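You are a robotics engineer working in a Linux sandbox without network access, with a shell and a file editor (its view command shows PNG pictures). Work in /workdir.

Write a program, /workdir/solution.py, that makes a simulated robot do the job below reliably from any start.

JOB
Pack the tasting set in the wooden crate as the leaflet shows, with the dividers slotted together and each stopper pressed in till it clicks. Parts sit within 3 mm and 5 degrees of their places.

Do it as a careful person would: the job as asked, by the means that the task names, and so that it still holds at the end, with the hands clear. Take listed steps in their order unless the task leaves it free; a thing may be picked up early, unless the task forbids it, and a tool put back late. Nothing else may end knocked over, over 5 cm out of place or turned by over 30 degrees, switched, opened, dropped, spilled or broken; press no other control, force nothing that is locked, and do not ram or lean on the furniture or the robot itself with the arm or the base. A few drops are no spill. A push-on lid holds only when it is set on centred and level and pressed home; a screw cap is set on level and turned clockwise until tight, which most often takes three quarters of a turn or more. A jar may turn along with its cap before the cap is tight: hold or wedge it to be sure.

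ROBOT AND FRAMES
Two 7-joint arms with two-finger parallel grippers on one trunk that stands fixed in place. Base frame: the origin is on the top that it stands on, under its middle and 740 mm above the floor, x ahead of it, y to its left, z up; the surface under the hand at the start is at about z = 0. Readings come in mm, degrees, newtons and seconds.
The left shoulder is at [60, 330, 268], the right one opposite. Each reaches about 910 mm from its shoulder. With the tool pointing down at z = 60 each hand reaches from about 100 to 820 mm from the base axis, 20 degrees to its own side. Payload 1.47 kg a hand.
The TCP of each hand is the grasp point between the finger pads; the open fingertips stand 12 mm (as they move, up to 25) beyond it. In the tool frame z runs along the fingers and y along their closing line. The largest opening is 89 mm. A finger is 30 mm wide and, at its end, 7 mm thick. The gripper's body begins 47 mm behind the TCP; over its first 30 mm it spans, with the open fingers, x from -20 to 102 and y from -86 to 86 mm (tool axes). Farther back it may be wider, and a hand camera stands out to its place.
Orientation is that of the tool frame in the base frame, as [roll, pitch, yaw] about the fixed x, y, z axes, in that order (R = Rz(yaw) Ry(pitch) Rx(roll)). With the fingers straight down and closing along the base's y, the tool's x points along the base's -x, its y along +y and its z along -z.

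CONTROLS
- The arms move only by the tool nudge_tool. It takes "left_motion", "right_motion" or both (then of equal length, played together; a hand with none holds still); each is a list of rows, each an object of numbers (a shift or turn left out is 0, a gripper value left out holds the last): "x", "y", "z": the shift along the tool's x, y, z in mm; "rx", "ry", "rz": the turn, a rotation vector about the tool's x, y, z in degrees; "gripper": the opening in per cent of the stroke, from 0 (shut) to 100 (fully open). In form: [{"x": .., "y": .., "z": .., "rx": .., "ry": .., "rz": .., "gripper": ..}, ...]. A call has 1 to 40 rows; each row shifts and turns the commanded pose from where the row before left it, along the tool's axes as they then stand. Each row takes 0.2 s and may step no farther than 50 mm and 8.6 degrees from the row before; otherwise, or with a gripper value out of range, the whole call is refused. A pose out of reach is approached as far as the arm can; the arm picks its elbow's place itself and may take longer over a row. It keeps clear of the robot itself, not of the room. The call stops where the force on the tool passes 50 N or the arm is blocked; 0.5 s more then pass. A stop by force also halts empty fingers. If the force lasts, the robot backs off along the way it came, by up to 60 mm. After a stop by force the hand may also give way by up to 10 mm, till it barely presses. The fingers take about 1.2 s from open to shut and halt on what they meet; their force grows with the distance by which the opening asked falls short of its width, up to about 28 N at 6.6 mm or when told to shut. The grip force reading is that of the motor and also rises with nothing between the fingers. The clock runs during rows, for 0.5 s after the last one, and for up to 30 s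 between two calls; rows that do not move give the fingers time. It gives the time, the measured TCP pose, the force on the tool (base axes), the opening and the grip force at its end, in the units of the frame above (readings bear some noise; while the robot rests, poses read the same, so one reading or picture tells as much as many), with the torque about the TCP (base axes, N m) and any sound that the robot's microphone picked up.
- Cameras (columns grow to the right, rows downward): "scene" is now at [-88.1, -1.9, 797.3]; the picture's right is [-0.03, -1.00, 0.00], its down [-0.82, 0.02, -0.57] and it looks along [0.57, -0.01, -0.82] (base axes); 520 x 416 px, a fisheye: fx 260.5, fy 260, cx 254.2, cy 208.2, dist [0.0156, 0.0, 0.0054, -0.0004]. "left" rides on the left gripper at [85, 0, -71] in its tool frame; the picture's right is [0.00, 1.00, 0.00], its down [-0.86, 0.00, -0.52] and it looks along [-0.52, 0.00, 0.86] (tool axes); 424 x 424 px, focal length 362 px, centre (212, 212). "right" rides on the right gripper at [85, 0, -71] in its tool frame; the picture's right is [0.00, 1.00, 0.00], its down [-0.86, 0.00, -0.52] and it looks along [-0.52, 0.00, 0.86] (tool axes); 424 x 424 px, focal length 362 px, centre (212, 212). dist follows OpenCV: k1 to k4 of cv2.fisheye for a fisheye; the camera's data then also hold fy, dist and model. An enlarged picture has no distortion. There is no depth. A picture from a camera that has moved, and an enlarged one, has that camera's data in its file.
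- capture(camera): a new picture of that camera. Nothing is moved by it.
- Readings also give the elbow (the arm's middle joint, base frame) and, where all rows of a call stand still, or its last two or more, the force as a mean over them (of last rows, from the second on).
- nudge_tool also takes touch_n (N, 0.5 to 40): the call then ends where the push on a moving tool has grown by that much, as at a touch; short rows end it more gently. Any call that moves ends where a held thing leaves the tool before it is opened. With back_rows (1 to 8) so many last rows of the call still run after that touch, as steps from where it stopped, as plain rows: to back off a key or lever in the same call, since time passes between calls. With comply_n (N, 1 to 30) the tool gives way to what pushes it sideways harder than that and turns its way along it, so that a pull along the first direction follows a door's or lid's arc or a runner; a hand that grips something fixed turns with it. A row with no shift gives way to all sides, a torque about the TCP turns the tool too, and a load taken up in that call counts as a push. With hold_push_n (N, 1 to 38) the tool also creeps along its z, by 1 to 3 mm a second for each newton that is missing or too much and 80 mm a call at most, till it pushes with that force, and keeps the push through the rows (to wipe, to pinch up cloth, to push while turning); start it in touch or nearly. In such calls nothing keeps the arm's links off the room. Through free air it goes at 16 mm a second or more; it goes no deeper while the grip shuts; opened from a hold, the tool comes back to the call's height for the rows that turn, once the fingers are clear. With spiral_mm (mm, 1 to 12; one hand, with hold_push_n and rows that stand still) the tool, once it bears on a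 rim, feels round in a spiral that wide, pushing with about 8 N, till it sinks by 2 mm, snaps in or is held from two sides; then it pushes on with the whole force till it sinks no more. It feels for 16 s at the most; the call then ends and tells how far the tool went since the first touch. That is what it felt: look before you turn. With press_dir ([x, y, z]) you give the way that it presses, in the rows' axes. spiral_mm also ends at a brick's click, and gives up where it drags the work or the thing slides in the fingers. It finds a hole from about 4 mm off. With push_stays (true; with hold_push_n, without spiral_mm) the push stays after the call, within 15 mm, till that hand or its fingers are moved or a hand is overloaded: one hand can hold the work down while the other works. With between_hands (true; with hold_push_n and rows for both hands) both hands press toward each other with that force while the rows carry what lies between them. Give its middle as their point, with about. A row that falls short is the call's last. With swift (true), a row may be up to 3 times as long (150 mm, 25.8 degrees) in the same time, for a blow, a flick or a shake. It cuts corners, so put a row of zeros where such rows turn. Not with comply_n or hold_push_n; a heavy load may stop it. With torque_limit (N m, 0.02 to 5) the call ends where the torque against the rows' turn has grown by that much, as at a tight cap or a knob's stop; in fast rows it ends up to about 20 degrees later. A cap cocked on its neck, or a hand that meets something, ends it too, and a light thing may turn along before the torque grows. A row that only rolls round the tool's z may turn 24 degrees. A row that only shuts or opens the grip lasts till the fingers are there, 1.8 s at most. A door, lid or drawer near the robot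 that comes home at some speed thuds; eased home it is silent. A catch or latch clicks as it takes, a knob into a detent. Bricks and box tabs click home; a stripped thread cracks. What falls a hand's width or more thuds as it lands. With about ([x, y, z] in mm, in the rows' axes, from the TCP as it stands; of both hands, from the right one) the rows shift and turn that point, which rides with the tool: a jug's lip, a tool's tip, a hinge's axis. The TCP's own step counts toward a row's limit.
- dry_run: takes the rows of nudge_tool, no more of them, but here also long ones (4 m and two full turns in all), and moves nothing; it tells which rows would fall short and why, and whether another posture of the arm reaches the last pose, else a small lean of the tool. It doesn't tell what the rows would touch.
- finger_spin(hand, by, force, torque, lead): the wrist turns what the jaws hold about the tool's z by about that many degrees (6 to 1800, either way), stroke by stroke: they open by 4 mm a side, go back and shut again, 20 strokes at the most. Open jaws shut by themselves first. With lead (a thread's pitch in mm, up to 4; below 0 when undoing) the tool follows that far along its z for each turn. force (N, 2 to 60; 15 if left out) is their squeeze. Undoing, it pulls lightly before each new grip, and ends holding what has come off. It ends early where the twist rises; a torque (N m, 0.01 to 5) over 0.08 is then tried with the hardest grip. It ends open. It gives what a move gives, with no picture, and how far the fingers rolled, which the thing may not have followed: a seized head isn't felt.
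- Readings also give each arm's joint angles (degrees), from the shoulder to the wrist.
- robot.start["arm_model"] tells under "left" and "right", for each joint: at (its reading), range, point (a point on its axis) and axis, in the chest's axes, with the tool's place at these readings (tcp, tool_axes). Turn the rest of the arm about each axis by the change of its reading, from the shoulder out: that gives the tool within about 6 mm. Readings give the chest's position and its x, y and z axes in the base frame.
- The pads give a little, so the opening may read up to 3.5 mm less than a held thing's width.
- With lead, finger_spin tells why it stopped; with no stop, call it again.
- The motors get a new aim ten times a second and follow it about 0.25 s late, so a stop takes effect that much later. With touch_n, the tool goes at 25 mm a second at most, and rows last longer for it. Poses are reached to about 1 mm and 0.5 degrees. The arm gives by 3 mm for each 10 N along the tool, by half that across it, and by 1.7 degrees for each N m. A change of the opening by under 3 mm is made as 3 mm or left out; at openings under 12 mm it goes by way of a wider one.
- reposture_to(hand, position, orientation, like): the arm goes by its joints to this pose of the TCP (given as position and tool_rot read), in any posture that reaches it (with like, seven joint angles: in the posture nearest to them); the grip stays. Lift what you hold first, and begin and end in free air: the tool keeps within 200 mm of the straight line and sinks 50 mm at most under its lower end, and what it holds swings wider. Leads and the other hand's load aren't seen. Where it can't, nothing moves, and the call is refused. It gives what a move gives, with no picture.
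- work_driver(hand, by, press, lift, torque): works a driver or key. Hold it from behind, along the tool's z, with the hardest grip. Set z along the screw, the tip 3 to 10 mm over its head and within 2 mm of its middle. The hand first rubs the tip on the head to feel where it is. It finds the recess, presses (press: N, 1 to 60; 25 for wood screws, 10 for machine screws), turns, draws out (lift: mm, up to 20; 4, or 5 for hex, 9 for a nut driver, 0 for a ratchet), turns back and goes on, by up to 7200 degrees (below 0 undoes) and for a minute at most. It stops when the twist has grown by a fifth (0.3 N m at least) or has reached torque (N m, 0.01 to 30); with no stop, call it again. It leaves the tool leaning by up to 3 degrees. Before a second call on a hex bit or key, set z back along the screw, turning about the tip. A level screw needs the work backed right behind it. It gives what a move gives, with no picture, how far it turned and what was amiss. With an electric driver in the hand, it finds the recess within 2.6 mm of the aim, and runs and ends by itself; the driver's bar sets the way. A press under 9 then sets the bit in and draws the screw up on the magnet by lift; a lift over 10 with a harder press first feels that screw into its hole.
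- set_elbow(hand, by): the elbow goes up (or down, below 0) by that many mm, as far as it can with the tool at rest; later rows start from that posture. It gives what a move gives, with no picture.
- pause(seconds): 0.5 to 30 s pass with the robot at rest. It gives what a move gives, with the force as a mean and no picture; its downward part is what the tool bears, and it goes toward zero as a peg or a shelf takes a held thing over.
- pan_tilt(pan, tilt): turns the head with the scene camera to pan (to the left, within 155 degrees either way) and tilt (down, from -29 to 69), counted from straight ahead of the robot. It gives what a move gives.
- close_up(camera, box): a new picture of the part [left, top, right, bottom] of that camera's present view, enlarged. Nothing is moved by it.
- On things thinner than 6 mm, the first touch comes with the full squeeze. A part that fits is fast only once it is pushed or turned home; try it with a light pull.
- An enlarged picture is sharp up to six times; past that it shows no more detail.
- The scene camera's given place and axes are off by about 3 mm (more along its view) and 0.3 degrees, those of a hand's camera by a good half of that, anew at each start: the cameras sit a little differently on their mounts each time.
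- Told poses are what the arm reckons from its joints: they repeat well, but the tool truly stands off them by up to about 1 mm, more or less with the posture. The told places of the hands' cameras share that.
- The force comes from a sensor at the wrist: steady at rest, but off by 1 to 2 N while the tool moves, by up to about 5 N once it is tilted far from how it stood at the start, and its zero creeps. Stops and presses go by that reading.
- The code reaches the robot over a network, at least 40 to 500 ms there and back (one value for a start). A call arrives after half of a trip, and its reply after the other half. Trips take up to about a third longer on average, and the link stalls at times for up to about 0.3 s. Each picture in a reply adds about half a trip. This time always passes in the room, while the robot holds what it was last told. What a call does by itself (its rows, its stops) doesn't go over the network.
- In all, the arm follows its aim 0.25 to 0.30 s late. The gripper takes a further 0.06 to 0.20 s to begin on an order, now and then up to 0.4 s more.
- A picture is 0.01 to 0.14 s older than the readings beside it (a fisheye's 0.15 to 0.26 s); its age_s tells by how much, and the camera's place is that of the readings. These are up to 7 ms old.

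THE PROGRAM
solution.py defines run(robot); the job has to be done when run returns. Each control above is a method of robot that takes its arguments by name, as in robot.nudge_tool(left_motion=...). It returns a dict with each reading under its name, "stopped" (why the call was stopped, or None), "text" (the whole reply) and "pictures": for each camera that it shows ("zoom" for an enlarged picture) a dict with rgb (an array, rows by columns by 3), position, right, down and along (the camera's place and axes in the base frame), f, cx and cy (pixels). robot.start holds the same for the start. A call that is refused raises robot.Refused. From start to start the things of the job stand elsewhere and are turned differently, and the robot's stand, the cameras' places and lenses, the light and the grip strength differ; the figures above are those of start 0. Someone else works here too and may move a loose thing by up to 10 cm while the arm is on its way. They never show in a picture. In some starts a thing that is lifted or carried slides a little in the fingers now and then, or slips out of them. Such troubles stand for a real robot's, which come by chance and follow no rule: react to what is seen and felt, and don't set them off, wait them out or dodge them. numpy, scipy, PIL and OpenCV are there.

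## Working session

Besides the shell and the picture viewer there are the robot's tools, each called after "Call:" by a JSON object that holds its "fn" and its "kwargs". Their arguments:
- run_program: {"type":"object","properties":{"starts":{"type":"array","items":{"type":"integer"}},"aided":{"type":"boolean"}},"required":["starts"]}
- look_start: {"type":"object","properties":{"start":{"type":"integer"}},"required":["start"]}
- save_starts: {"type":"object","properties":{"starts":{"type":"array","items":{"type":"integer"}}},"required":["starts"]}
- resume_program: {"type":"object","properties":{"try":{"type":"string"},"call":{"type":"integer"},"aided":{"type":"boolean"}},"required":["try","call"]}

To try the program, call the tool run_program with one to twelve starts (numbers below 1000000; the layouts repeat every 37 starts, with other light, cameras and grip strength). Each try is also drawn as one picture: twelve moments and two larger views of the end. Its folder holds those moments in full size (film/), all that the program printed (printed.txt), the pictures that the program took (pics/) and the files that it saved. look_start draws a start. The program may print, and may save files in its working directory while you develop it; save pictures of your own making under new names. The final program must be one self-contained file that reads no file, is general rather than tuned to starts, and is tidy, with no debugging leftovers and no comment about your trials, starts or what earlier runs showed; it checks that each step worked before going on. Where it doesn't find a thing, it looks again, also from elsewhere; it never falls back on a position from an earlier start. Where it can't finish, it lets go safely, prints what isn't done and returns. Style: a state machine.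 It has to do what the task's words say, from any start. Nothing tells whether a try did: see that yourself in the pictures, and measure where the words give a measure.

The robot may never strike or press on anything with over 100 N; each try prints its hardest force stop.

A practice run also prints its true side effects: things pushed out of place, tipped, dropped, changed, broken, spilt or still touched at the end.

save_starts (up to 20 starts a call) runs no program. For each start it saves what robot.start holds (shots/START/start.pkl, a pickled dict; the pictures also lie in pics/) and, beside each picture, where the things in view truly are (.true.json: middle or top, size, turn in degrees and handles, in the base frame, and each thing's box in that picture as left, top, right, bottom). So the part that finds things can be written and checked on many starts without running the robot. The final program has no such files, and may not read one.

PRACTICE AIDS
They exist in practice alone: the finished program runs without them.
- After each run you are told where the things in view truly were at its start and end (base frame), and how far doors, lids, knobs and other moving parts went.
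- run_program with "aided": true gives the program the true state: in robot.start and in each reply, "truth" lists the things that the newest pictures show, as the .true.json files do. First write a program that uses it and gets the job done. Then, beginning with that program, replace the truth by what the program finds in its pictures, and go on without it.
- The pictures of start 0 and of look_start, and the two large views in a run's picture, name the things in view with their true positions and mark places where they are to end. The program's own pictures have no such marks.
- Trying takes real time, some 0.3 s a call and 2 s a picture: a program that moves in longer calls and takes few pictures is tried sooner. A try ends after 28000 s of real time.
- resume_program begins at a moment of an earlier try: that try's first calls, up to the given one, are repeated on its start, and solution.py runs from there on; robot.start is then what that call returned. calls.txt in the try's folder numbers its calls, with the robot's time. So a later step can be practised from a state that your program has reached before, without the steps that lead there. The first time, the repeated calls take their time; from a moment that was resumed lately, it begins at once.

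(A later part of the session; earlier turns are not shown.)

```bash
cd /workdir && cat src/j_job.py | head -520
```

```text
# ---------------------------------------------------------------- the job

def camera_pose(x, y, z, yaw, dip):
    """The tool pose with the hand's camera at this place, looking that way (in degrees)."""
    R = tool_down(rad(yaw), rad(dip) - CAMERA_DIP)
    return Pose(np.array([x, y, z]) - R @ CAMERA_AT, R)


PARKED = {"left": Pose(np.array([-130.0, 750, 330]), tool_down(rad(30))),
          "right": Pose(np.array([150.0, -760, 350]), tool_down(rad(-150)))}
HEAD_POSES = [(-3, 62), (-15, 55), (12, 68)]
TOURS = [[camera_pose(*row) for row in rows] for rows in (
    [(220, -600, 430, 90, 65), (620, -330, 430, 180, 68), (540, -20, 430, 180, 72), (330, 130, 430, 180, 68),
     (330, -130, 430, 180, 68), (400, -420, 430, 180, 72)],
    [(480, -560, 430, 120, 66), (330, -330, 430, -10, 64), (330, -20, 430, -20, 62), (260, 230, 430, -90, 62),
     (200, -120, 430, -110, 64)])]
SWING_HEIGHT = 290.0    # the arm changes its posture no lower than this
CRATE_FIT = 0.25        # the score of a crate that is really there
CENTRED = 2.0           # a solid farther than this from its place is set in again
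SEARCH = 1.6 * np.array([0 * X, 0 * X, X, -X, Y, -Y])    # how the aim is varied when a thing doesn't go in
MOST_TROUBLES, MOST_TRIES, MOST_STATES = 20, 12, 900


class Job:
    """The state machine. Each state is a method that gives the next one."""

    def __init__(self, robot):
        self.robot, self.world, self.arms = robot, World(), Arms(robot)
        self.eyes, self.planner = Eyes(robot, self.arms), Planner(self.world, self.arms)
        self.hand = None        # the one at work; the other is parked
        self.plan = None
        self.place = None       # where in the crate the plan leads, if it does
        self.grasp = None       # how a thing is held, if one is
        self.exit = None        # the pose to back off to, while the fingers are among things
        self.views = []         # of the whole table, from the last survey
        self.tries = Counter()
        self.troubles = 0
        self.reviewed = False

    def run(self):
        state = self.begin
        for _ in range(MOST_STATES):
            try:
                state = state()
            except (Trouble, self.robot.Refused) as trouble:
                print(f"Trouble in state {state.__name__}: {trouble}")
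                self.troubles += 1
                state = self.recover if self.troubles < MOST_TROUBLES else None
            if state is None:
                break
        self.finish()

    # ------------------------------------------------------------ moving

    def try_travel(self, pose, q=None, gap=None, floor=None):
        """Go to a pose, over all that is on the table; tells whether there was a way."""
        hand, arms = self.hand, self.arms
        load = hand_balls(max(arms.gap(hand), gap or 0))
        if self.grasp:
            load = np.vstack([load, balls(self.grasp.thing.skin()[::2], 1.0)])
        if q is None:
            q = posture(hand, pose.p, pose.R)[0]
        if is_flipped(q) != is_flipped(arms.joints(hand)) and not self.flip_wrist(q, gap):
            return False
        for attempt in range(2):
            path = self.planner.route(hand, pose, q, load, floor or self.world.skyline()) or self.planner.route(hand, pose, q, load, RIM + 8)
            hindrance = arms.hindrance(hand, path) if path else "no route"
            if not hindrance:
                arms.move(hand, path, 35.0 if self.grasp else 45.0, gap=gap)
                arms.raise_elbow(hand, q)
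                arms.reach(hand, pose)
                arms.rest()
                return True
            if attempt or is_flipped(q) or "no clear posture" in hindrance:
                return False
            high = arms.tool(hand).at_height(max(arms.tool(hand).p[2], SWING_HEIGHT))
            if not arms.hindrance(hand, [high]):
                arms.move(hand, [high])
                arms.reposture(hand, posture(hand, high.p, high.R)[0])

    def flip_wrist(self, q, gap):
        """Flip the wrist, or flip it back, as that posture has it: high up, and well away from the shoulder."""
        hand = self.hand
        flipped = q if is_flipped(q) else self.arms.joints(hand)
        p, R = forward(hand, flipped)[:2]
        outward = unit((p - shoulder(hand)) * [1, 1, 0])
        for reach, rise in ((300, 0), (360, 50), (250, 0), (300, 100)):
            high = Pose(shoulder(hand) + reach * outward, R).at_height(SWING_HEIGHT + rise)
            (first, short), (second, also_short) = posture(hand, high.p, R), follow(hand, flipped, high.p, R)
            if max(short, also_short) < 1 and is_flipped(second) and not is_flipped(first):
                first, second = (first, second) if is_flipped(q) else (second, first)
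                if self.try_travel(high, first, gap) and self.arms.reposture(hand, second):
                    return True
        return False

    def travel(self, pose, q=None, gap=None, floor=None):
        if not self.try_travel(pose, q, gap, floor):
            raise Trouble("no way leads there")

    def park(self, floor=None):
        q = posture(self.hand, PARKED[self.hand].p, PARKED[self.hand].R)[0]
        self.travel(PARKED[self.hand], q, STROKE, floor)
        if np.abs(self.arms.joints(self.hand) - q).max() > rad(20):
            self.arms.reposture(self.hand, q)

    def use(self, hand):
        if self.hand not in (None, hand):
            self.park()
        self.hand = hand

    def approach(self, station, gap=None):
        """Go to a station's backed-off pose; tells whether the arm got there and can go on in."""
        if (self.try_travel(station.above, station.q, gap)
                and not self.arms.hindrance(self.hand, [station.pose, station.pose.shifted(-8 * Z)])):
            return True
        self.planner.failed[self.hand].append(station.pose)
        return False

    def is_at(self, pose):
        tool = self.arms.tool(self.hand)
        return dist(tool.p, pose.p) < 14 and tool.angle_to(pose) < rad(18)

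    def go_in(self, station, pose, touch=5.0):
        """Go from a station's backed-off pose to a pose on its way; tells whether something was felt before."""
        hand, arms = self.hand, self.arms
        arms.reach(hand, station.above)
        self.exit = station.above
        return arms.move(hand, [pose], 10.0, touch) or arms.reach(hand, pose, touch)

    def sink_to(self, z, touch):
        """Go straight down till something is felt, and ease off; gives how far above the height z that was."""
        hand, arms = self.hand, self.arms
        unloaded = arms.force(hand)[2]
        if arms.move(hand, [arms.tool(hand).at_height(z - 7)], 2.0, touch):
            arms.rest()
        height, push = arms.tool(hand).p[2] - z, arms.force(hand)[2] - unloaded
        if push > 2:
            arms.shift(hand, [(push - 1) / GIVE * Z])
        return height

    def lower(self, station, sink, touch=4.0):
        """Go down till something is felt, about sink below a station; gives how far above that it was."""
        z = station.pose.p[2] - sink
        if self.go_in(station, station.pose.shifted(7 * Z), touch):
            return self.arms.tool(self.hand).p[2] - z
        return self.sink_to(z, touch)

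    def back_off(self):
        if self.exit is not None:
            self.arms.move(self.hand, [self.exit], 18.0)
            self.arms.reach(self.hand, self.exit)
            self.arms.rest()
            self.exit = None

    def let_go(self):
        grasp, self.grasp = self.grasp, None
        self.arms.grip(self.hand, grasp.opening - 2)
        self.back_off()

    # ------------------------------------------------------------ looking

    def shots_from(self, poses):
        shots = [self.eyes.shoot(self.hand) for pose in poses if self.try_travel(pose, gap=STROKE)]
        if not shots:
            raise Trouble("the camera can't be brought there")
        return shots

    def views_around(self, point, half, count):
        """Close views of a point from different sides, one after the other."""
        tried, taken = [], []
        while len(taken) < count and (pose := self.planner.viewpoint(self.hand, point, tried, taken)):
            tried.append(pose)
            if self.try_travel(pose, gap=STROKE):
                taken.append(pose)
                yield self.eyes.look(self.hand, point, half)

    def close_views(self, solid):
        return list(self.views_around(solid.p, 4 * solid.shape.half, 3))

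    def identify(self, views, sure, region=TABLE):
        """Find the solids that are still to be packed, beyond those that are sure."""
        world = self.world
        for view in views:
            view.hide(world.leaflet.out([x * X + up * LEAFLET_UP for x in (-200, 200) for up in (15, LEAFLET_LENGTH)]))
        finder = Finder(views, world.ground, region)
        for solid in world.contents() + sure:
            finder.explain(solid)
        world.loose = list(sure)
        for colour in (*reversed(COLOURS), "brown"):
            while shapes := [shape for shape, tint in world.unseen() if tint == colour]:
                solid = finder.next(shapes, colour)
                if solid is None:
                    break
                finder.explain(solid)
                world.loose.append(solid)

    def find_near(self, solid):
        """Find a solid that was left lying, and may have rolled."""
        count = len(self.world.loose)
        self.identify(self.close_views(solid), self.world.loose, (solid.p[:2] - 100, solid.p[:2] + 100))
        if len(self.world.loose) == count:
            raise Trouble(f"the {solid} has rolled away")

    def check_free(self, view, point, but=None):
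        """Make sure that no unknown glass or bottle stands near a point."""
        finder = Finder([view], self.world.ground, (point[:2] - 90, point[:2] + 90))
        for solid in self.world.loose + self.world.contents() + [but] * (but is not None):
            finder.explain(solid, 6.0)
        for colour in COLOURS:
            stranger = finder.next([GLASS, BOTTLE], colour)
            if stranger and stranger.fit > GOOD_FIT and showing(view, stranger)[0] > 0.6:
                raise Trouble(f"a {stranger} has been put near by")

    def find_again(self, thing):
        """Fit a thing anew, from the hand that is about to take it."""
        view = self.eyes.look(self.hand)
        if isinstance(thing, Divider):
            (near, value), (far, far_value) = (fit_divider([one], thing) for one in (view, self.eyes.look("scene", thing.p, 170)))
            if max(value, far_value) < DIVIDER_FIT:
                raise Trouble(f"the {thing} isn't seen where it was")
            along = np.median(near.pose.into([thing.p, near.p, far.p])[:, 0])
            return replace(near, pose=near.pose.shifted(along * near.pose.R[:, 0])) if value > DIVIDER_FIT else thing
        views = [self.eyes.look(self.hand, thing.p, 40)] if thing.shape is STOPPER else [view]
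        seen, value = track(views, thing, self.world.ground)
        if value < SEEN_FIT:
            seen, value = track([self.eyes.look("scene", thing.p, 110)], thing, self.world.ground)
            if value < SEEN_FIT or dist(seen.p, thing.p) > 3:
                self.planner.failed[self.hand].append(self.plan.pick.pose)
                raise Trouble(f"the {thing} isn't seen where it was")
            seen = thing
        self.check_free(view, thing.p, seen)
        return seen

    def sight_grasp(self, view):
        """See whether the held solid has slid down between the pads or turned there; one view hardly tells its distance."""
        tool, thing = self.arms.tool(self.hand), self.grasp.thing
        if abs(self.arms.gap(self.hand) - self.grasp.width) > 5:
            raise Trouble(f"the {thing} is no longer held as it was")
        if isinstance(thing, Solid):
            solid, (x, y, z) = thing.moved(tool), tool.R.T
            views = [self.eyes.look(self.hand, solid.p, 28)] if solid.shape is STOPPER else [view]
            pads = tool.out((tip_reach(self.grasp.width) - 8) * Z)
            best, top = solid, fit_solid(views, solid, 0.6 * tool.R.T, rad(1) * y)[1]
            for shift, swing, lead in ((5 * unit(y[2] * y - Z), [], 0.1), ([2 * x, 2 * z], rad(10) * y, 0.15)):
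                seen, value = fit_solid(views, solid, shift, swing, (4.0, 2.0, 0.7), pivot=pads)
                if value > max(top + lead, SEEN_FIT) and dist(seen.along(-seen.shape.half), solid.along(-solid.shape.half)) > 3:
                    best, top = seen, value
            self.grasp = replace(self.grasp, thing=best.moved(tool.inverse()))

    def crate_views(self, views):
        """The views, without what lies over the crate."""
        things = self.world.contents() + ([self.grasp.thing.moved(self.arms.tool(self.hand))] if self.grasp else [])
        views = [copy(view) for view in views]
        for view in views:
            view.free = view.free.copy()
            for thing in things:
                skin = thing.skin()
                view.hide(skin[skin[:, 2] > RIM - 5])
        return views

    def sight_crate(self, view):
        """Fit the crate anew; tells whether it was still about where it had been."""
        world, edges = self.world, grid_edges(self.world.seated)
        near, scene = self.crate_views([view, self.eyes.look("scene", world.crate.p, 250)])
        clearest = scene if scene.sees(world.crate.out(edges[:, :3])).mean() > 0.15 else near
        crate, value = fit_crate([clearest], world.crate, edges=edges)
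        if value < CRATE_FIT or dist(crate.p, world.crate.p) > 4:
            crate, value = find_crate([clearest])
            if value < CRATE_FIT:
                raise Trouble("the crate can't be seen")
        if dist(crate.p, world.crate.p) < 6 and clearest is scene and near.sees(crate.out(edges[:, :3])).mean() > 0.2:
            trust = 0.25 if self.grasp and isinstance(self.grasp.thing, Divider) else 1.0      # it hides much
            crate = crate.towards(fit_crate([near], crate, (3, 1.5, 0.8), edges)[0], trust)
        moved, world.crate = dist(crate.p, world.crate.p), crate
        return moved < 6

    def sight_packed(self, views, place):
        """The solid in a place of the crate, in the crate's frame, if it shows. A stopper tells where its bottle is."""
        world = self.world
        solid = world.packed.get(place, place).moved(world.crate)
        shown = stopper_on(solid, place in world.pressed) if place in world.corked else solid
        seen, value = fit_solid(views, shown, 3 * np.eye(3)[:2], [], (0.8, 0.7), RIM, samples=250)
        if value > SEEN_FIT and dist(world.crate.into(seen.p)[:2], place.p[:2]) < 9:
            return replace(solid, p=solid.p + seen.p - shown.p).moved(world.crate.inverse())
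        return None

    def measure(self, view, place):
        if self.grasp:
            view.hide(self.grasp.thing.moved(self.arms.tool(self.hand)).skin())
        self.world.packed[place] = self.sight_packed([view], place) or self.world.packed[place]

    def inspect(self, place):
        """Measure a solid in the crate from the hand that stands over it."""
        view, self.reviewed = self.eyes.look(self.hand), False
        self.sight_crate(view)
        self.measure(view, place)

    def is_centred(self, place):
        return dist(self.world.packed[place].p, place.p) < CENTRED or self.tries["centre", place] > 3

    # ------------------------------------------------------------ states: taking stock

    def begin(self):
        for hand in SIDE:
            self.hand = hand
            self.park(275.0)
        self.hand = None
        return self.survey

    def survey(self):
        """Find the crate and what stands around it with the scene camera."""
        world, eyes = self.world, self.eyes
        self.use(None)
        for pan, tilt in HEAD_POSES:
            eyes.turn_head(pan, tilt)
            scene = eyes.calibrate([eyes.shoot("scene", np.array([320.0, y, 0]), 350) for y in (230, -240)])
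            (world.crate, crate_fit), (world.mat, mat_fit) = find_crate(scene), find_mat(scene)
            if crate_fit > CRATE_FIT and mat_fit > 0.1:
                break
        else:
            raise Trouble("the crate can't be found")
        world.leaflet = find_leaflet(scene, world.mat)[0]
        self.use("right")
        views = eyes.calibrate(self.shots_from(TOURS[0]))
        world.mat = fit_mat(views, world.mat)[0]
        world.crate = fit_crate(self.crate_views(views), world.crate, (5, 2.5, 0.8), grid_edges(world.seated))[0]
        if eyes.correction is None:
            eyes.correction = register(scene, world.crate, world.mat)
            for view in scene:
                view.pose = eyes.correction @ view.pose
        self.views = views + scene
        world.leaflet, world.stand = find_leaflet(self.views, world.mat)[0], find_stand(self.views, world.mat)[0]
        cloth = find_cloth(self.views)
        world.cloth = cKDTree(cloth) if len(cloth) else None
        return self.take_stock

    def take_stock(self):
        """Find the bottles, stoppers and glasses; look closer at doubtful ones, and from elsewhere for missing ones."""
        world, views, inspected = self.world, self.views, []
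        for place in world.places_for(Solid(STOPPER, "brown", Z, Z)):      # a stopper may have slipped into a bottle
            stopper, value = fit_solid(views, stopper_on(world.packed[place].moved(world.crate)), np.eye(3)[:2], [])
            if value > GOOD_FIT and self.tries["press", place] < 2:
                world.corked.add(place)
        known = [solid for solid in world.loose if solid.fit > GOOD_FIT]
        fits = [track(views, solid, world.ground) for solid in known]
        sure = [seen for solid, (seen, value) in zip(known, fits) if value > GOOD_FIT and dist(seen.p, solid.p) < 2]
        self.identify(views, sure)
        for place in BOTTLE_PLACES + GLASS_PLACES:      # and another thing into its cell
            if place not in world.packed and (place.shape, place.colour) in world.unseen() and not world.free_seats():
                seen = self.sight_packed(views, place)
                if seen and all(dist(solid.p, world.crate.out(seen.p)) > 20 for solid in world.loose):
                    world.packed[place] = seen
        if world.unseen():
            views += [self.eyes.develop(shot) for shot in self.shots_from(TOURS[1])]
            self.identify(views, sure)
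        for _ in range(2):
            doubtful = [solid for solid in world.loose if solid not in sure and (solid.shape is STOPPER or solid.fit < GOOD_FIT)
                        and all(dist(solid.p, other.p) > 20 for other in inspected)]
            if doubtful:
                for solid in sorted(doubtful, key=lambda solid: solid.p[1]):
                    views += self.close_views(solid)
                inspected += doubtful
                self.identify(views, [solid for solid in world.loose if solid not in doubtful])
        for solid in list(world.loose):
            for place in world.places_for(solid):
                if solid.tilt < rad(10) and dist(world.crate.into(solid.p), place.p) < 10:
                    world.loose.remove(solid)
                    world.packed[place] = replace(place, p=np.append(world.crate.into(solid.p)[:2], place.p[2]))
        self.reviewed = False
        return self.find_rack if world.free_seats() else self.choose

    def find_rack(self):
        world = self.world
        self.use("left")
        lengths = [seat.length for seat in world.free_seats()]
        x, y, _ = world.mat.out([-265, 0, 0])
        views = [self.eyes.look("scene", np.array([x, y, 30]), 220)]
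        views += self.eyes.calibrate(self.shots_from([camera_pose(x, y - 125, 275, 90, 62), camera_pose(x - 110, y, 300, 10, 66)]))
        world.dividers = find_dividers(views, world.mat, lengths)
        if world.dividers:
            world.rack = Pose(world.mat.out([-265, 0, MAT_TOP]), world.mat.R)
        if len(world.dividers) < len(lengths) and self.place in world.free_seats():
            return self.tamp_divider      # it may have slipped into its seat
        return self.choose

    # ------------------------------------------------------------ states: choosing

    def goal(self, place, thing):
        """Where the held thing is brought for a place, and how far it then still goes down."""
        crate = self.world.crate
        if isinstance(thing, Divider):
            return replace(place, pose=crate @ place.pose.shifted(48 * Z)), 48.0
        sink = 10.0 if thing.shape is STOPPER else 1.0
        bottle = place if self.tries["seat", place] % 3 == 1 else self.world.packed.get(place)
        goal = (stopper_on(bottle) if thing.shape is STOPPER else place).moved(crate)
        return replace(goal, p=goal.p + sink * Z), sink

    def choose(self):
        """Plan the leaflet's next step."""
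        world = self.world
        if seats := world.free_seats():
            options = [(divider, seat) for divider in world.dividers for seat in seats if divider.length == seat.length == seats[0].length]
            options.sort(key=lambda option: [dist(p, shoulder("left")) for p in (option[0].p, world.crate.out(option[1].p))])
            return self.plan_for(options)
        for place in world.packed:
            if place in world.corked - world.pressed and self.tries["press", place] < MOST_TRIES:
                self.place = place
                return self.press_stopper
            if not self.is_centred(place):
                self.place = place
                return self.centre
        for shape in (BOTTLE, STOPPER, GLASS):
            options = [(solid, places[0]) for solid in world.loose if solid.shape is shape for places in [world.places_for(solid)]
                       if places and self.tries["take", places[0], shape] < MOST_TRIES]
            if options:
                options.sort(key=lambda option: (option[0].tilt > rad(10), dist(option[0].p, world.crate.p)))
                return self.plan_for(options)
        return None if self.reviewed else self.review

    def plan_for(self, options):
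        """Take the first of these things that can be brought to its place, or nearer to it; else clear the way to one."""
        for thing, place in options:
            stages = [(0, [self.goal(place, thing)[0]])]
            plan = self.planner.best_plan(thing, stages + self.planner.resting_goals(thing))
            if plan:
                self.plan, self.place = plan, place if plan.put.target is stages[0][1][0] else None
                self.tries["take", place, getattr(thing, "shape", None)] += 1
                return self.take
        for thing, place in options:
            if isinstance(thing, Solid) and self.tries["drag", place] < 3 and (plan := self.planner.drag_plan(thing)):
                self.plan, self.place = plan, None
                self.tries["drag", place] += 1
                return self.take
            for other in sorted(self.world.loose, key=lambda other: dist(other.p, thing.p))[1:4]:
                plan = dist(other.p, thing.p) < 170 and self.planner.best_plan(other, self.planner.resting_goals(other, thing))
                if plan and self.tries["clear", thing] < 3:
                    self.plan, self.place = plan, None
                    self.tries["clear", thing] += 1
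                    return self.take
        for thing, place in options:
            self.tries["take", place, getattr(thing, "shape", None)] += 3
        raise Trouble("nothing of this step can be reached")

    # ------------------------------------------------------------ states: moving a thing

    def take(self):
        plan, arms, world = self.plan, self.arms, self.world
        self.use(plan.hand)
        if not self.approach(plan.pick, plan.grasp.opening):
            return self.choose
        things = world.dividers if isinstance(plan.pick.target, Divider) else world.loose
        index = things.index(plan.pick.target)
        things[index] = thing = self.find_again(plan.pick.target)
        pick = plan.pick = self.planner.station(self.hand, [thing], plan.grasp, thing, 0.0, slanted=True)
        if pick is None:
            return self.choose
        if not self.is_at(pick.above):
            return self.take
        del things[index]
        self.seize()
        if plan.dragged:
            return self.drag
        self.back_off()
        self.sight_grasp(self.eyes.look(self.hand))
        return self.carry

    def seize(self):
        """Go in and shut the fingers."""
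        plan, arms, pick, thing = self.plan, self.arms, self.plan.pick, self.plan.pick.target
        if self.go_in(pick, pick.pose):
            arms.shift(self.hand, [6 * pick.way])
            if dist(arms.tool(self.hand).p, pick.pose.p) > 4:
                self.planner.failed[self.hand].append(pick.pose)
                raise Trouble(f"the fingers met something on their way to the {thing}")
        arms.grip(self.hand, 0)
        if abs(arms.gap(self.hand) - plan.grasp.width + 0.7) > 2.5:
            arms.grip(self.hand, plan.grasp.opening)
            self.planner.failed[self.hand].append(pick.pose)
            raise Trouble(f"the fingers didn't get hold of the {thing}")
        aside = (arms.tool(self.hand).into(thing.p) - plan.grasp.thing.p) * [1, 0, 1]
        self.grasp = replace(plan.grasp, thing=plan.grasp.thing.moved(Pose(aside, np.eye(3))), width=arms.gap(self.hand))

    def put_station(self):
        goal = self.goal(self.place, self.grasp.thing)[0] if self.place else self.plan.put.target
        station = self.planner.station(self.hand, [goal], self.grasp, None, 0.0)
        if station is None:
            raise Trouble(f"the {self.grasp.thing} can't be put there as it is held")
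        aside = about_z(station.pose.yaw) @ SEARCH[self.tries["seat", self.place] % len(SEARCH)]
        return replace(station, pose=station.pose.shifted(aside))

    def carry(self):
        """Bring the held thing over its goal, and make sure of both."""
        thing = self.grasp.thing
        put = self.put_station()
        if not self.approach(put):
            return self.carry
        view = self.eyes.look(self.hand)
        self.sight_grasp(view)
        if self.place is None:
            self.check_free(view, put.target.p, self.grasp.thing.moved(self.arms.tool(self.hand)))
        elif not self.sight_crate(view):
            return self.carry
        elif self.place in self.world.packed:
            self.measure(view, self.place)
        self.plan.put = self.put_station()
        if not self.is_at(self.plan.put.above):
            return self.carry
        if self.place is None:
            return self.set_down
        return self.seat_divider if isinstance(thing, Divider) else self.seat_stopper if thing.shape is STOPPER else self.seat_solid

    def seat(self, tolerance, touch, eases=0):
        """Lower the held thing into its place and let go. Where it catches, press a little and give way to the side."""
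        hand, arms, put = self.hand, self.arms, self.plan.put
        sink, unloaded = self.goal(self.place, self.grasp.thing)[1], arms.force(hand)
        height = self.lower(put, sink, touch)
        for _ in range(eases):
            if height > tolerance:
```

```bash
cd /workdir && sed -n 520,720p src/j_job.py
```

```text
            if height > tolerance:
                arms.shift(hand, [-4 * Z])
                arms.shift(hand, [((arms.force(hand) - unloaded) / [2.5, 2.5, GIVE]).clip([-2, -2, 0], [2, 2, 4])])
                height = self.sink_to(put.pose.p[2] - sink, touch)
        if height < tolerance:
            self.let_go()
            return True
        self.back_off()
        if height > DIVIDER_HEIGHT + 10:
            raise Trouble(f"something is in the way of the {self.grasp.thing}")
        self.tries["seat", self.place] += 1
        if self.tries["seat", self.place] % len(SEARCH) == 0:
            raise Trouble(f"the {self.grasp.thing} doesn't go in")
        return False

    def seat_divider(self):
        return self.tamp_divider if self.seat(12, 5.0, 4) else self.carry

    def seat_solid(self):
        if not self.seat(12, 3.0):
            return self.carry
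        self.world.packed[self.place] = self.place
        self.tries["seat", self.place] = 0
        self.inspect(self.place)
        return self.choose

    def seat_stopper(self):
        if not self.seat(6, 3.0):
            return self.carry
        self.world.corked.add(self.place)
        return self.choose

    def set_down(self):
        """Leave the held thing on the table, to take it anew."""
        world, put = self.world, self.plan.put
        thing = put.target
        if isinstance(thing, Divider):
            self.lower(put, 0.0)
            self.let_go()
            return self.survey
        drop = thing.lowest - world.ground(thing.p[None])[0]
        early = self.lower(put, drop) > drop + 6
        self.tries["land"] = self.tries["land"] + 1 if early else 0
        if self.tries["land"] % 2:
            self.planner.failed[self.hand].append(put.pose)
            raise Trouble(f"the {thing} lands on something")
        self.let_go()
        if early:       # at a second spot too: it has turned in the fingers
            return self.survey
        thing = replace(thing, p=thing.p - drop * Z)
        if thing.tilt < rad(10):
            world.loose.append(thing)
        else:
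            self.find_near(thing)
        return self.choose

    def drag(self):
        """Draw the held solid along the table, bearing a little of its weight."""
        arms, plan = self.arms, self.plan
        start = arms.tool(self.hand).shifted(2 * Z)
        arms.move(self.hand, [start, start.shifted((plan.put.target.p - plan.pick.target.p) * [1, 1, 0])], 8.0, 8.0)
        tool = arms.tool(self.hand)
        thing, self.exit = self.grasp.thing.moved(tool), tool.shifted(BACK_OFF * plan.pick.way)
        self.let_go()
        self.find_near(thing)
        return self.choose

    def centre(self):
        """Lift a solid that stands off the middle of its cell just clear of the floor, and shift it."""
        world, arms, place = self.world, self.arms, self.place
        self.tries["centre", place] += 1
        plan = self.plan = self.planner.best_plan(world.packed[place].moved(world.crate), [(0, [place.moved(world.crate)])])
        if plan is None:
            return self.choose
        self.use(plan.hand)
        if not self.approach(plan.pick, plan.grasp.opening):
            return self.choose
        self.inspect(place)
        solid = world.packed[place].moved(world.crate)
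        plan.pick = self.planner.station(self.hand, [solid], plan.grasp, solid, 0.0)
        if self.is_centred(place) or plan.pick is None or not self.is_at(plan.pick.above):
            return self.choose
        self.seize()
        tool = arms.tool(self.hand)
        goal = tool.shifted(world.crate.out(place.p) - tool.out(self.grasp.thing.p)).at_height(tool.p[2])
        arms.move(self.hand, [tool.shifted(4 * Z)], 4.0)
        arms.reach(self.hand, goal.shifted(4 * Z), 4.0)
        self.sink_to(goal.p[2], 3.0)
        self.exit = goal.shifted(BACK_OFF * Z)
        self.let_go()
        self.inspect(place)
        return self.choose

    # ------------------------------------------------------------ states: pressing

    def feel_top(self, top, touch):
        """Come down on a point with shut fingers; gives how far above it they were stopped."""
        station = self.planner.press_station(self.hand, top)
        if station is None:
            raise Trouble("the fingers can't be brought there")
        if not self.is_at(station.above):
            self.travel(station.above, station.q)
        self.arms.grip(self.hand, 0)
        return self.lower(station, 0.0, touch)

    def tamp_divider(self):
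        """Press a divider home, and feel that its top is level with the rim."""
        top = self.world.crate.out(self.place.pose.out(DIVIDER_HEIGHT * Z))
        height = self.feel_top(top, 9.0)
        self.back_off()
        if abs(height) > 2.5:
            raise Trouble(f"the {self.place} isn't in its seat")
        self.world.seated.append(self.place)
        return self.choose

    def press_stopper(self):
        """Press in small steps till it clicks, while keeping the fingers from dragging the bottle."""
        world, arms = self.world, self.arms
        self.tries["press", self.place] += 1
        self.use(self.hand or "right")
        stopper = stopper_on(world.packed[self.place].moved(world.crate))
        station = self.planner.press_station(self.hand, stopper.along(STOPPER.half))
        self.travel(station.above, station.q, 40.0)
        self.inspect(self.place)
        stopper, unloaded = stopper_on(world.packed[self.place].moved(world.crate)), arms.force(self.hand)
        if self.feel_top(stopper.along(STOPPER.half), 3.0) < -4:
            world.corked.remove(self.place)
            raise Trouble("the stopper isn't on its bottle")
        shifts, clicked = [], False
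        while not clicked and (push := arms.force(self.hand) - unloaded)[2] < 36 and len(shifts) < 16:
            shifts.append((push / 3).clip(-1, 1) * [1, 1, 0] - 2.5 * Z)
            arms.shift(self.hand, shifts[-1:])
            clicked = "snap" in arms.readings["text"] or "click" in arms.readings["text"]
        arms.shift(self.hand, [-shift for shift in reversed(shifts)])
        self.back_off()
        if clicked:
            world.pressed.add(self.place)
        self.arms.grip(self.hand, 40.0)
        self.inspect(self.place)
        return self.choose

    # ------------------------------------------------------------ states: ending and recovering

    def review(self):
        """Look the crate over from several sides."""
        world = self.world
        self.use("right")
        views = []
        for view in self.views_around(world.crate.p + CRATE_HEIGHT * Z, 160, 3):
            self.sight_crate(view)
            view.pose = world.crate.inverse() @ view.pose
            views.append(view)
        for view in views:
            view.pose = world.crate @ view.pose
        for place in list(world.packed):
            seen = self.sight_packed(views, place)
            if seen is None and place not in world.corked:
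                del world.packed[place]
            elif seen and dist(seen.p, place.p) > CENTRED + 1:
                world.packed[place] = seen
        self.reviewed = True
        self.tries["review"] += 1
        return self.survey if world.unseen() and self.tries["review"] < 3 else self.choose

    def recover(self):
        """Get the fingers out, put down what they still hold, and look at everything anew."""
        arms = self.arms
        arms.rest()
        if self.grasp and arms.gap(self.hand) < 0.5 * self.grasp.width:
            self.grasp = None
        self.back_off()
        if self.grasp is None:
            return self.survey
        self.place = None
        self.plan.put = self.planner.refuge(self.hand, self.grasp, self.plan.pick)
        self.travel(self.plan.put.above, self.plan.put.q)
        return self.set_down

    def finish(self):
        world = self.world
        try:
            if self.grasp:
                self.travel(self.plan.pick.above, self.plan.pick.q)
                self.lower(self.plan.pick, 0.0)
                self.let_go()
            self.back_off()
            self.use(None)
        except (Trouble, self.robot.Refused) as trouble:
            print(f"The hand could not be cleared: {trouble}")
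        undone = ([f"{seat} not seated" for seat in DIVIDER_SEATS if seat not in world.seated]
                  + [f"{place} not packed" for place in BOTTLE_PLACES + GLASS_PLACES if place not in world.packed]
                  + [f"{place} not centred" for place, solid in world.packed.items() if dist(solid.p, place.p) > 3]
                  + [f"stopper of the {place} not clicked in" for place in BOTTLE_PLACES if place not in world.pressed])
        print("Not done: " + ", ".join(undone) if undone else "The tasting set is packed.")


def run(robot):
    Job(robot).run()
```

```bash
cd /workdir && cat src/h_plan.py
```

```text
# ---------------------------------------------------------------- planning

BACK_OFF = 70.0         # a thing is looked at, and left, from this far
TRAVEL_HEIGHT = 190.0   # of the tool, with a load that clears all things
LEAN_COST = 12.0        # for each square radian
FLIP_COST = 14.0        # for a posture with the wrist flipped
SLACK = 10.0            # a plan is looked for only if it may save this much
DIVIDER_HANDS, SOLID_HANDS = {"left": 0.0, "right": 16.0}, {"right": 0.0, "left": 8.0}     # what the use of each costs
READY = {hand: np.radians([25, -25, 0, 120, 0, 85, 0]) for hand in SIDE}

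# Where the pads may hold a solid: the height over its foot, the place on the pad (across, and back from the tip), a cost.
GRIPS = {GLASS: [(55, 0, 7, 0), (44, 0, 10, 0.5), (30, 0, 10, 1)],
         BOTTLE: [(84, 0, 8, 0), (44, 0, 11, 1.5), (37, 0, 11, 2), (16, 0, 11, 3), (84, 8, 6, 9), (84, -8, 6, 9)],
         STOPPER: [(18.5, x, 4, abs(x) / 3) for x in (0, 4, -4, 8, -8)] + [(16.5, x, 2.5, 7) for x in (12, -12)]}
MOST_LEVER = {GLASS: 27.0, BOTTLE: 12.0, STOPPER: 12.0}     # held farther beside its middle, it may swing in the fingers


@dataclass
class Grasp:
    thing: object       # as it lies in the tool frame
    width: float
    opening: float      # the gap with which the fingers come and go
    cost: float = 0.0
    lever: float = 0.0  # from the thing's middle to the pads

    def tool_poses(self, target, reference):
        """Places and turns of the tool with which the held thing is where the target is."""
        if isinstance(self.thing, Divider):
            own = self.thing.pose.R
        else:
            side = unit(Y - self.thing.axis[1] * self.thing.axis)
            own = np.column_stack([np.cross(side, self.thing.axis), side, self.thing.axis])
        R = target.frames(reference) @ own.T
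        return target.p - R @ self.thing.p, R


@lru_cache(None)
def solid_grasps(shape, colour):
    """The ways to hold a solid across its axis, at every angle to the fingers, that its shape allows."""
    grasps, heights = [], np.linspace(-shape.half, shape.half, 96)
    for height, across, depth, cost in GRIPS[shape]:
        height -= shape.half
        tip = tip_reach(2 * shape.radius_at(height))
        for angle in np.radians(np.arange(-135, 136, 15)):
            axis = np.array([math.sin(angle), 0, -math.cos(angle)])
            solid = Solid(shape, colour, np.array([across, 0, tip - depth]) - height * axis, axis)
            x, _, z = solid.along(heights).T
            width = 2 * shape.radius_at(heights[(np.abs(x) < 15) & (z < tip) & (z > tip - 43)]).max()
            hand = hand_balls(width)
            if (solid.distance(hand[:, :3]) - 1.3 * hand[:, 3]).min() > -0.6 and width < 2 * shape.radius_at(height) + 4:
                grasps.append(Grasp(solid, width, 2 * shape.radius + 8, cost + 0.12 * abs(height * axis[0]), abs(height)))
    return grasps


def divider_grasp(length):
    """At its middle, with the fingertips 21 mm below its top."""
    return Grasp(Divider(length, Pose((tip_reach(DIVIDER_THICKNESS) + DIVIDER_HEIGHT - 21) * Z, FINGERS_DOWN)), DIVIDER_THICKNESS, 22.0)


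@dataclass
class Station:
    """A tool pose at which a thing is taken or left, with the way out of it."""
    target: object
    pose: Pose
    way: np.ndarray
    q: np.ndarray       # the arm's posture, backed off
    cost: float

    @property
    def above(self):
        return self.pose.shifted(BACK_OFF * self.way)


@dataclass
class Plan:
    hand: str
    grasp: Grasp
    pick: Station
    put: Station
    dragged: bool = False

    @property
    def cost(self):
        return self.grasp.cost + self.pick.cost + self.put.cost


def carried(balls_, p, R):
    """Where the balls of the tool frame are, for a batch of tool poses."""
    return balls_[:, :3] @ R.swapaxes(-1, -2) + p[..., None, :], balls_[:, 3]


class Planner:
    def __init__(self, world, arms):
        self.world, self.arms = world, arms
        self.failed = {hand: [] for hand in SIDE}       # tool poses at which something went wrong

    def arm_room(self, hand, q):
        """The room of an arm in these postures; the robot gives the other arm's shoulder a wide berth."""
        arm, gripper = arm_balls(hand, q), carried(hand_balls(STROKE)[::3], *forward(hand, q)[:2])
        x, y, _ = shoulder(hand)
        apart = [(post_distance(x, -y, 120, 620, centres) - radii).min(-1) for centres, radii in (arm, gripper)]
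        return np.minimum.reduce([self.world.clearance(*arm), *apart])

    def arm_cost(self, hand, q, short):
        """What postures cost; endless where they fall short, lie at a limit or touch something."""
        margin = np.degrees(joint_margin(q))
        room = self.arm_room(hand, q)
        stretch = (rad(25) - q[..., 3]).clip(0) + (rad(15) - np.abs(q[..., 5])).clip(0)
        cost = 0.3 * (20 - margin).clip(0) + 0.3 * (AMPLE - room) + 20 * stretch + 0.7 * np.abs(q - self.arms.joints(hand)).max(-1)
        return np.where((short < 1) & (margin > 5) & (room > 0), cost, np.inf)

    def station(self, hand, targets, grasp, without, least=1.5, slanted=False, flipped=None):
        """The best station for any of the targets, with at least that much room.

        Its way is upright, or may be slanted with the tool. Unless told otherwise, the wrist stays as it is.
        """
        poses = [grasp.tool_poses(target, self.world.crate.R[:, 1]) for target in targets]
        p, R = (np.concatenate(part) for part in zip(*poses))
        index = np.repeat(np.arange(len(targets)), len(poses[0][0]))
        opened = hand_balls(grasp.opening)
        keep = R[:, 2, 2] < 0.04
        p, R, index = p[keep], R[keep], index[keep]
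        room = self.world.clearance(*carried(np.vstack([opened, finger_balls(grasp.width)]), p, R), without)
        if not (room > least).any():
            return None
        p, R, index, room = (part[room > least] for part in (p, R, index, room))
        q, short = posture(hand, p, R, is_flipped(self.arms.joints(hand)) if flipped is None else flipped)
        lean = np.arccos(-R[:, 2, 2].clip(-1, 1))
        cost = self.arm_cost(hand, q, short) + LEAN_COST * lean ** 2
        cost += 3 * (np.linalg.norm(R - self.arms.tool(hand).R, axis=(1, 2)) > 0.2)
        for pose in self.failed[hand]:
            cost += 20 * (np.linalg.norm(p - pose.p, axis=1) < 25) * (np.linalg.norm(R - pose.R, axis=(1, 2)) < 0.5)
        order = np.argsort(cost + 1.2 * (8 - room).clip(0))[:min(10, np.isfinite(cost).sum())]
        options = [(i, Z, 0.0) for i in order] + [(i, -R[i, :, 2], 2.0) for i in order if slanted and 0.2 < lean[i] < 1.1]
        if not options:
            return None
        order, way, extra = (np.array(part) for part in zip(*options))
        p, R, room = p[order], R[order], room[order]
        load = balls(grasp.thing.skin()[::3])
        for back in (8, 18, 32, 50, BACK_OFF):
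            own = grasp.thing.distance(opened[:, :3] + back * way[:, None] @ R) - opened[:, 3]
            room = np.minimum.reduce([room, self.world.clearance(*carried(opened, p + back * way, R), without), 4 * own.min(1) - 3])
            if back > 30:
                room = np.minimum(room, 4 + self.world.room(*carried(load, p + back * way, R), without).min(1))
        q, short = follow(hand, q[order], p + BACK_OFF * way, R, 2)
        extra = extra + 20 * (follow(hand, q, p + (TRAVEL_HEIGHT - p[:, 2:]).clip(0) * Z, R, 3)[1] > 1)
        cost = np.where((room > least) & (short < 1), cost[order] + extra + 1.2 * (8 - room).clip(0), np.inf)
        i = cost.argmin()
        return Station(targets[index[order[i]]], Pose(p[i], R[i]), way[i], q[i], cost[i]) if cost[i] < 70 else None

    def press_station(self, hand, top):
        """A station at which the shut fingertips are at this point."""
        spot = Solid(STOPPER, "", top - STOPPER.half * Z, Z)
        tips = Solid(STOPPER, "", (tip_reach(0) + STOPPER.half) * Z, -Z)
        grasp = Grasp(tips, 0.0, 32.0)
        return self.station(hand, [spot], grasp, spot, -20.0) or self.station(hand, [spot], grasp, spot, -20.0, flipped=False)

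    def plan(self, hand, flipped, thing, goals, limit):
        """The best way, below a cost limit, to bring a thing to one of the goals, which all have the same tilt."""
        if isinstance(thing, Divider):
            options = [(0.0, divider_grasp(thing.length))]
        else:
            options = [(grasp.cost + LEAN_COST * sum((math.acos(-grasp.thing.axis[2]) - end.tilt) ** 2 for end in (thing, goals[0])),
                        grasp) for grasp in solid_grasps(thing.shape, thing.colour)
                       if grasp.lever * max(math.sin(end.tilt) for end in (thing, goals[0])) < MOST_LEVER[thing.shape]]
        best = None
        for bound, grasp in sorted(options, key=lambda option: option[0]):
            if bound + SLACK > limit:
                break
            pick = self.station(hand, [thing], grasp, thing, slanted=True, flipped=flipped)
            put = pick and grasp.cost + pick.cost < limit and self.station(hand, goals, grasp, thing, flipped=flipped)
            if put and Plan(hand, grasp, pick, put).cost < limit:
                best = Plan(hand, grasp, pick, put)
                limit = best.cost
        return best

    def best_plan(self, thing, stages):
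        """The best plan for any of the stages: sets of goals, each with the cost of what is then left to do."""
        ways = [(extra, hand, False) for hand, extra in (DIVIDER_HANDS if isinstance(thing, Divider) else SOLID_HANDS).items()]
        ways += [(extra + FLIP_COST, hand, True) for extra, hand, _ in ways if dist(thing.p[:2], shoulder(hand)[:2]) < 300]
        best, least = None, 100.0
        for later, goals in stages:
            for extra, hand, flipped in ways:
                plan = self.plan(hand, flipped, thing, goals, least - later - extra)
                if plan:
                    best, least = plan, plan.cost + later + extra
        return best

    def drag_plan(self, solid):
        """The best way to draw a solid along the table, out of a tight place; for that, any grasp will do."""
        world, plans = self.world, []
        shifts = np.concatenate([length * heading(np.radians(np.arange(0, 360, 30))) for length in (50, 90)])
        ways = shifts[:, None] * np.linspace(0.15, 1, 6)[:, None]
        skin = solid.skin() + ways[:, :, None]
        space = np.minimum(world.room(skin, 0.0, solid, 70.0), world.wood_distance(skin)).min(-1)
        free = (space.min(1) > 0) & (world.ground(skin).max((1, 2)) <= world.ground(solid.skin()).max())
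        for (hand, extra), grasp in product(SOLID_HANDS.items(), solid_grasps(solid.shape, solid.colour)):
            grasp = replace(grasp, opening=grasp.width + 8)
            if pick := self.station(hand, [solid], grasp, solid, slanted=True, flipped=False):
                R = np.tile(pick.pose.R, (len(shifts), 1, 1))
                room = world.clearance(*carried(hand_balls(grasp.opening), pick.pose.p + ways, R[:, None]), solid).min(1)
                q, short = follow(hand, np.tile(pick.q, (len(shifts), 1)), pick.above.p + shifts, R, 3)
                cost = np.where(free & (room > 1), extra + self.arm_cost(hand, q, short) - 0.4 * space[:, -1], np.inf)
                i = cost.argmin()
                put = Station(replace(solid, p=solid.p + shifts[i]), pick.pose.shifted(shifts[i]), pick.way, q[i], cost[i])
                plans += [Plan(hand, grasp, pick, put, dragged=True)] * int(cost[i] < np.inf)
        return min(plans, key=lambda plan: plan.cost, default=None)

    def resting_goals(self, solid, shun=None):
        """Stages on the table: standing, and lying or a little above that."""
        spots = self.world.spots(solid, 5, shun) if isinstance(solid, Solid) else []
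        if not spots:
            return []
        height, rise = solid.shape.stances[1]
        axes = math.cos(rise) * heading(np.radians(np.arange(90, 271, 45))) + math.sin(rise) * Z
        return ([(20, [replace(solid, p=spot + (solid.shape.half + 1) * Z, axis=Z) for spot in spots])]
                + [(42 + drop, [replace(solid, p=spot + (height + drop) * Z, axis=axis) for spot in spots[:3] for axis in axes])
                   for drop in ((1, 6, 11) if solid.shape is STOPPER else (1,))])

    def refuge(self, hand, grasp, pick):
        """A station at which to get rid of a held thing: on a free spot, or else where it was taken."""
        for _, goals in self.resting_goals(grasp.thing.moved(pick.pose)):
            station = self.station(hand, goals, grasp, None, 0.0)
            if station:
                return station
        return pick

    def viewpoint(self, hand, point, tried, taken):
        """A tool pose from which the hand's camera sees a point closely, from a side that is still missing."""
        yaws = np.radians(np.arange(0, 360, 20))
        R = np.concatenate([tool_down(yaws, rad(dip) - CAMERA_DIP) for dip in (50, 66)])
        sight = R @ [-math.cos(CAMERA_DIP), 0, math.sin(CAMERA_DIP)]
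        p = point - 290 * sight - R @ CAMERA_AT
        q, short = posture(hand, p, R)
        line_of_sight = point - np.arange(50, 200, 12)[:, None] * sight[:, None]
        hidden = np.minimum(self.world.room(line_of_sight, 0.0), self.world.wood_distance(line_of_sight)).min(1)
        cost = self.arm_cost(hand, q, short) + np.repeat([0, 2], len(yaws)) + (12 - hidden).clip(0)
        cost[self.world.clearance(*carried(hand_balls(STROKE), p, R)) < 12] = np.inf
        for pose in tried:
            apart = np.abs(wrap(np.tile(yaws, 2) - pose.yaw - math.pi))
            cost += np.where(apart < rad(30), np.inf, 12 * (rad(110) - apart).clip(0) * any(pose is other for other in taken))
        i = cost.argmin()
        return Pose(p[i], R[i]) if cost[i] < np.inf else None

    def route(self, hand, goal, q_goal, load, floor):
        """Poses that lead to the goal: up, across as low as there is room above the floor, and down."""
        start, q_start = self.arms.tool(hand), self.arms.joints(hand)
        if is_flipped(q_start) != is_flipped(q_goal):
            return None
        for knots in ([q_goal], [READY[hand], q_goal])[:1 if is_flipped(q_goal) else 2]:
            knots.insert(0, written_like(q_start, knots[0]))
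            q = np.vstack(knots[:1] + [np.linspace(a, b, 2 + int(np.abs(a - b).max() / rad(4)))[1:] for a, b in zip(knots, knots[1:])])
            p, R = forward(hand, q)[:2]
            part = np.linspace(0, 1, len(q))[:, None]
            p += (1 - part) * (start.p - p[0]) + part * (goal.p - p[-1])
            R[0], R[-1], p[:, 2] = start.R, goal.R, np.linspace(start.p[2], goal.p[2], len(q))
            centres, radii = carried(load, p, R)
            ends = self.world.clearance(centres[[0, -1]], radii).min()
            lowest = (p[:, 2] - (centres[..., 2] - radii).min(1)).max() + floor
            for least, level in product((12, min(ends, 12) - 2), lowest + np.array([0, 20, 45, 75, 110, 150, 200, 260])):
                across = np.column_stack([p[:, :2], p[:, 2].clip(level)])
                legs = [np.linspace(start.p, across[0], 5)[:-1], across, np.linspace(across[-1], goal.p, 5)[1:]]
                path, at = np.vstack(legs), np.r_[[0] * 4, 0:len(q), [-1] * 4]
                room = self.world.clearance(*carried(load, path, R[at]))
                if room.min() > min(ends, 8) - 2 and room[4:-4].min() > (min(ends, 12) - 2 if level < p[[0, -1], 2].max() else least):
                    postures, short = follow(hand, q[at], path, R[at], 3)
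                    if short.max() < 3 and self.arm_room(hand, postures).min() > 0:
                        return [start, *map(Pose, across, R), goal]
        return None
```

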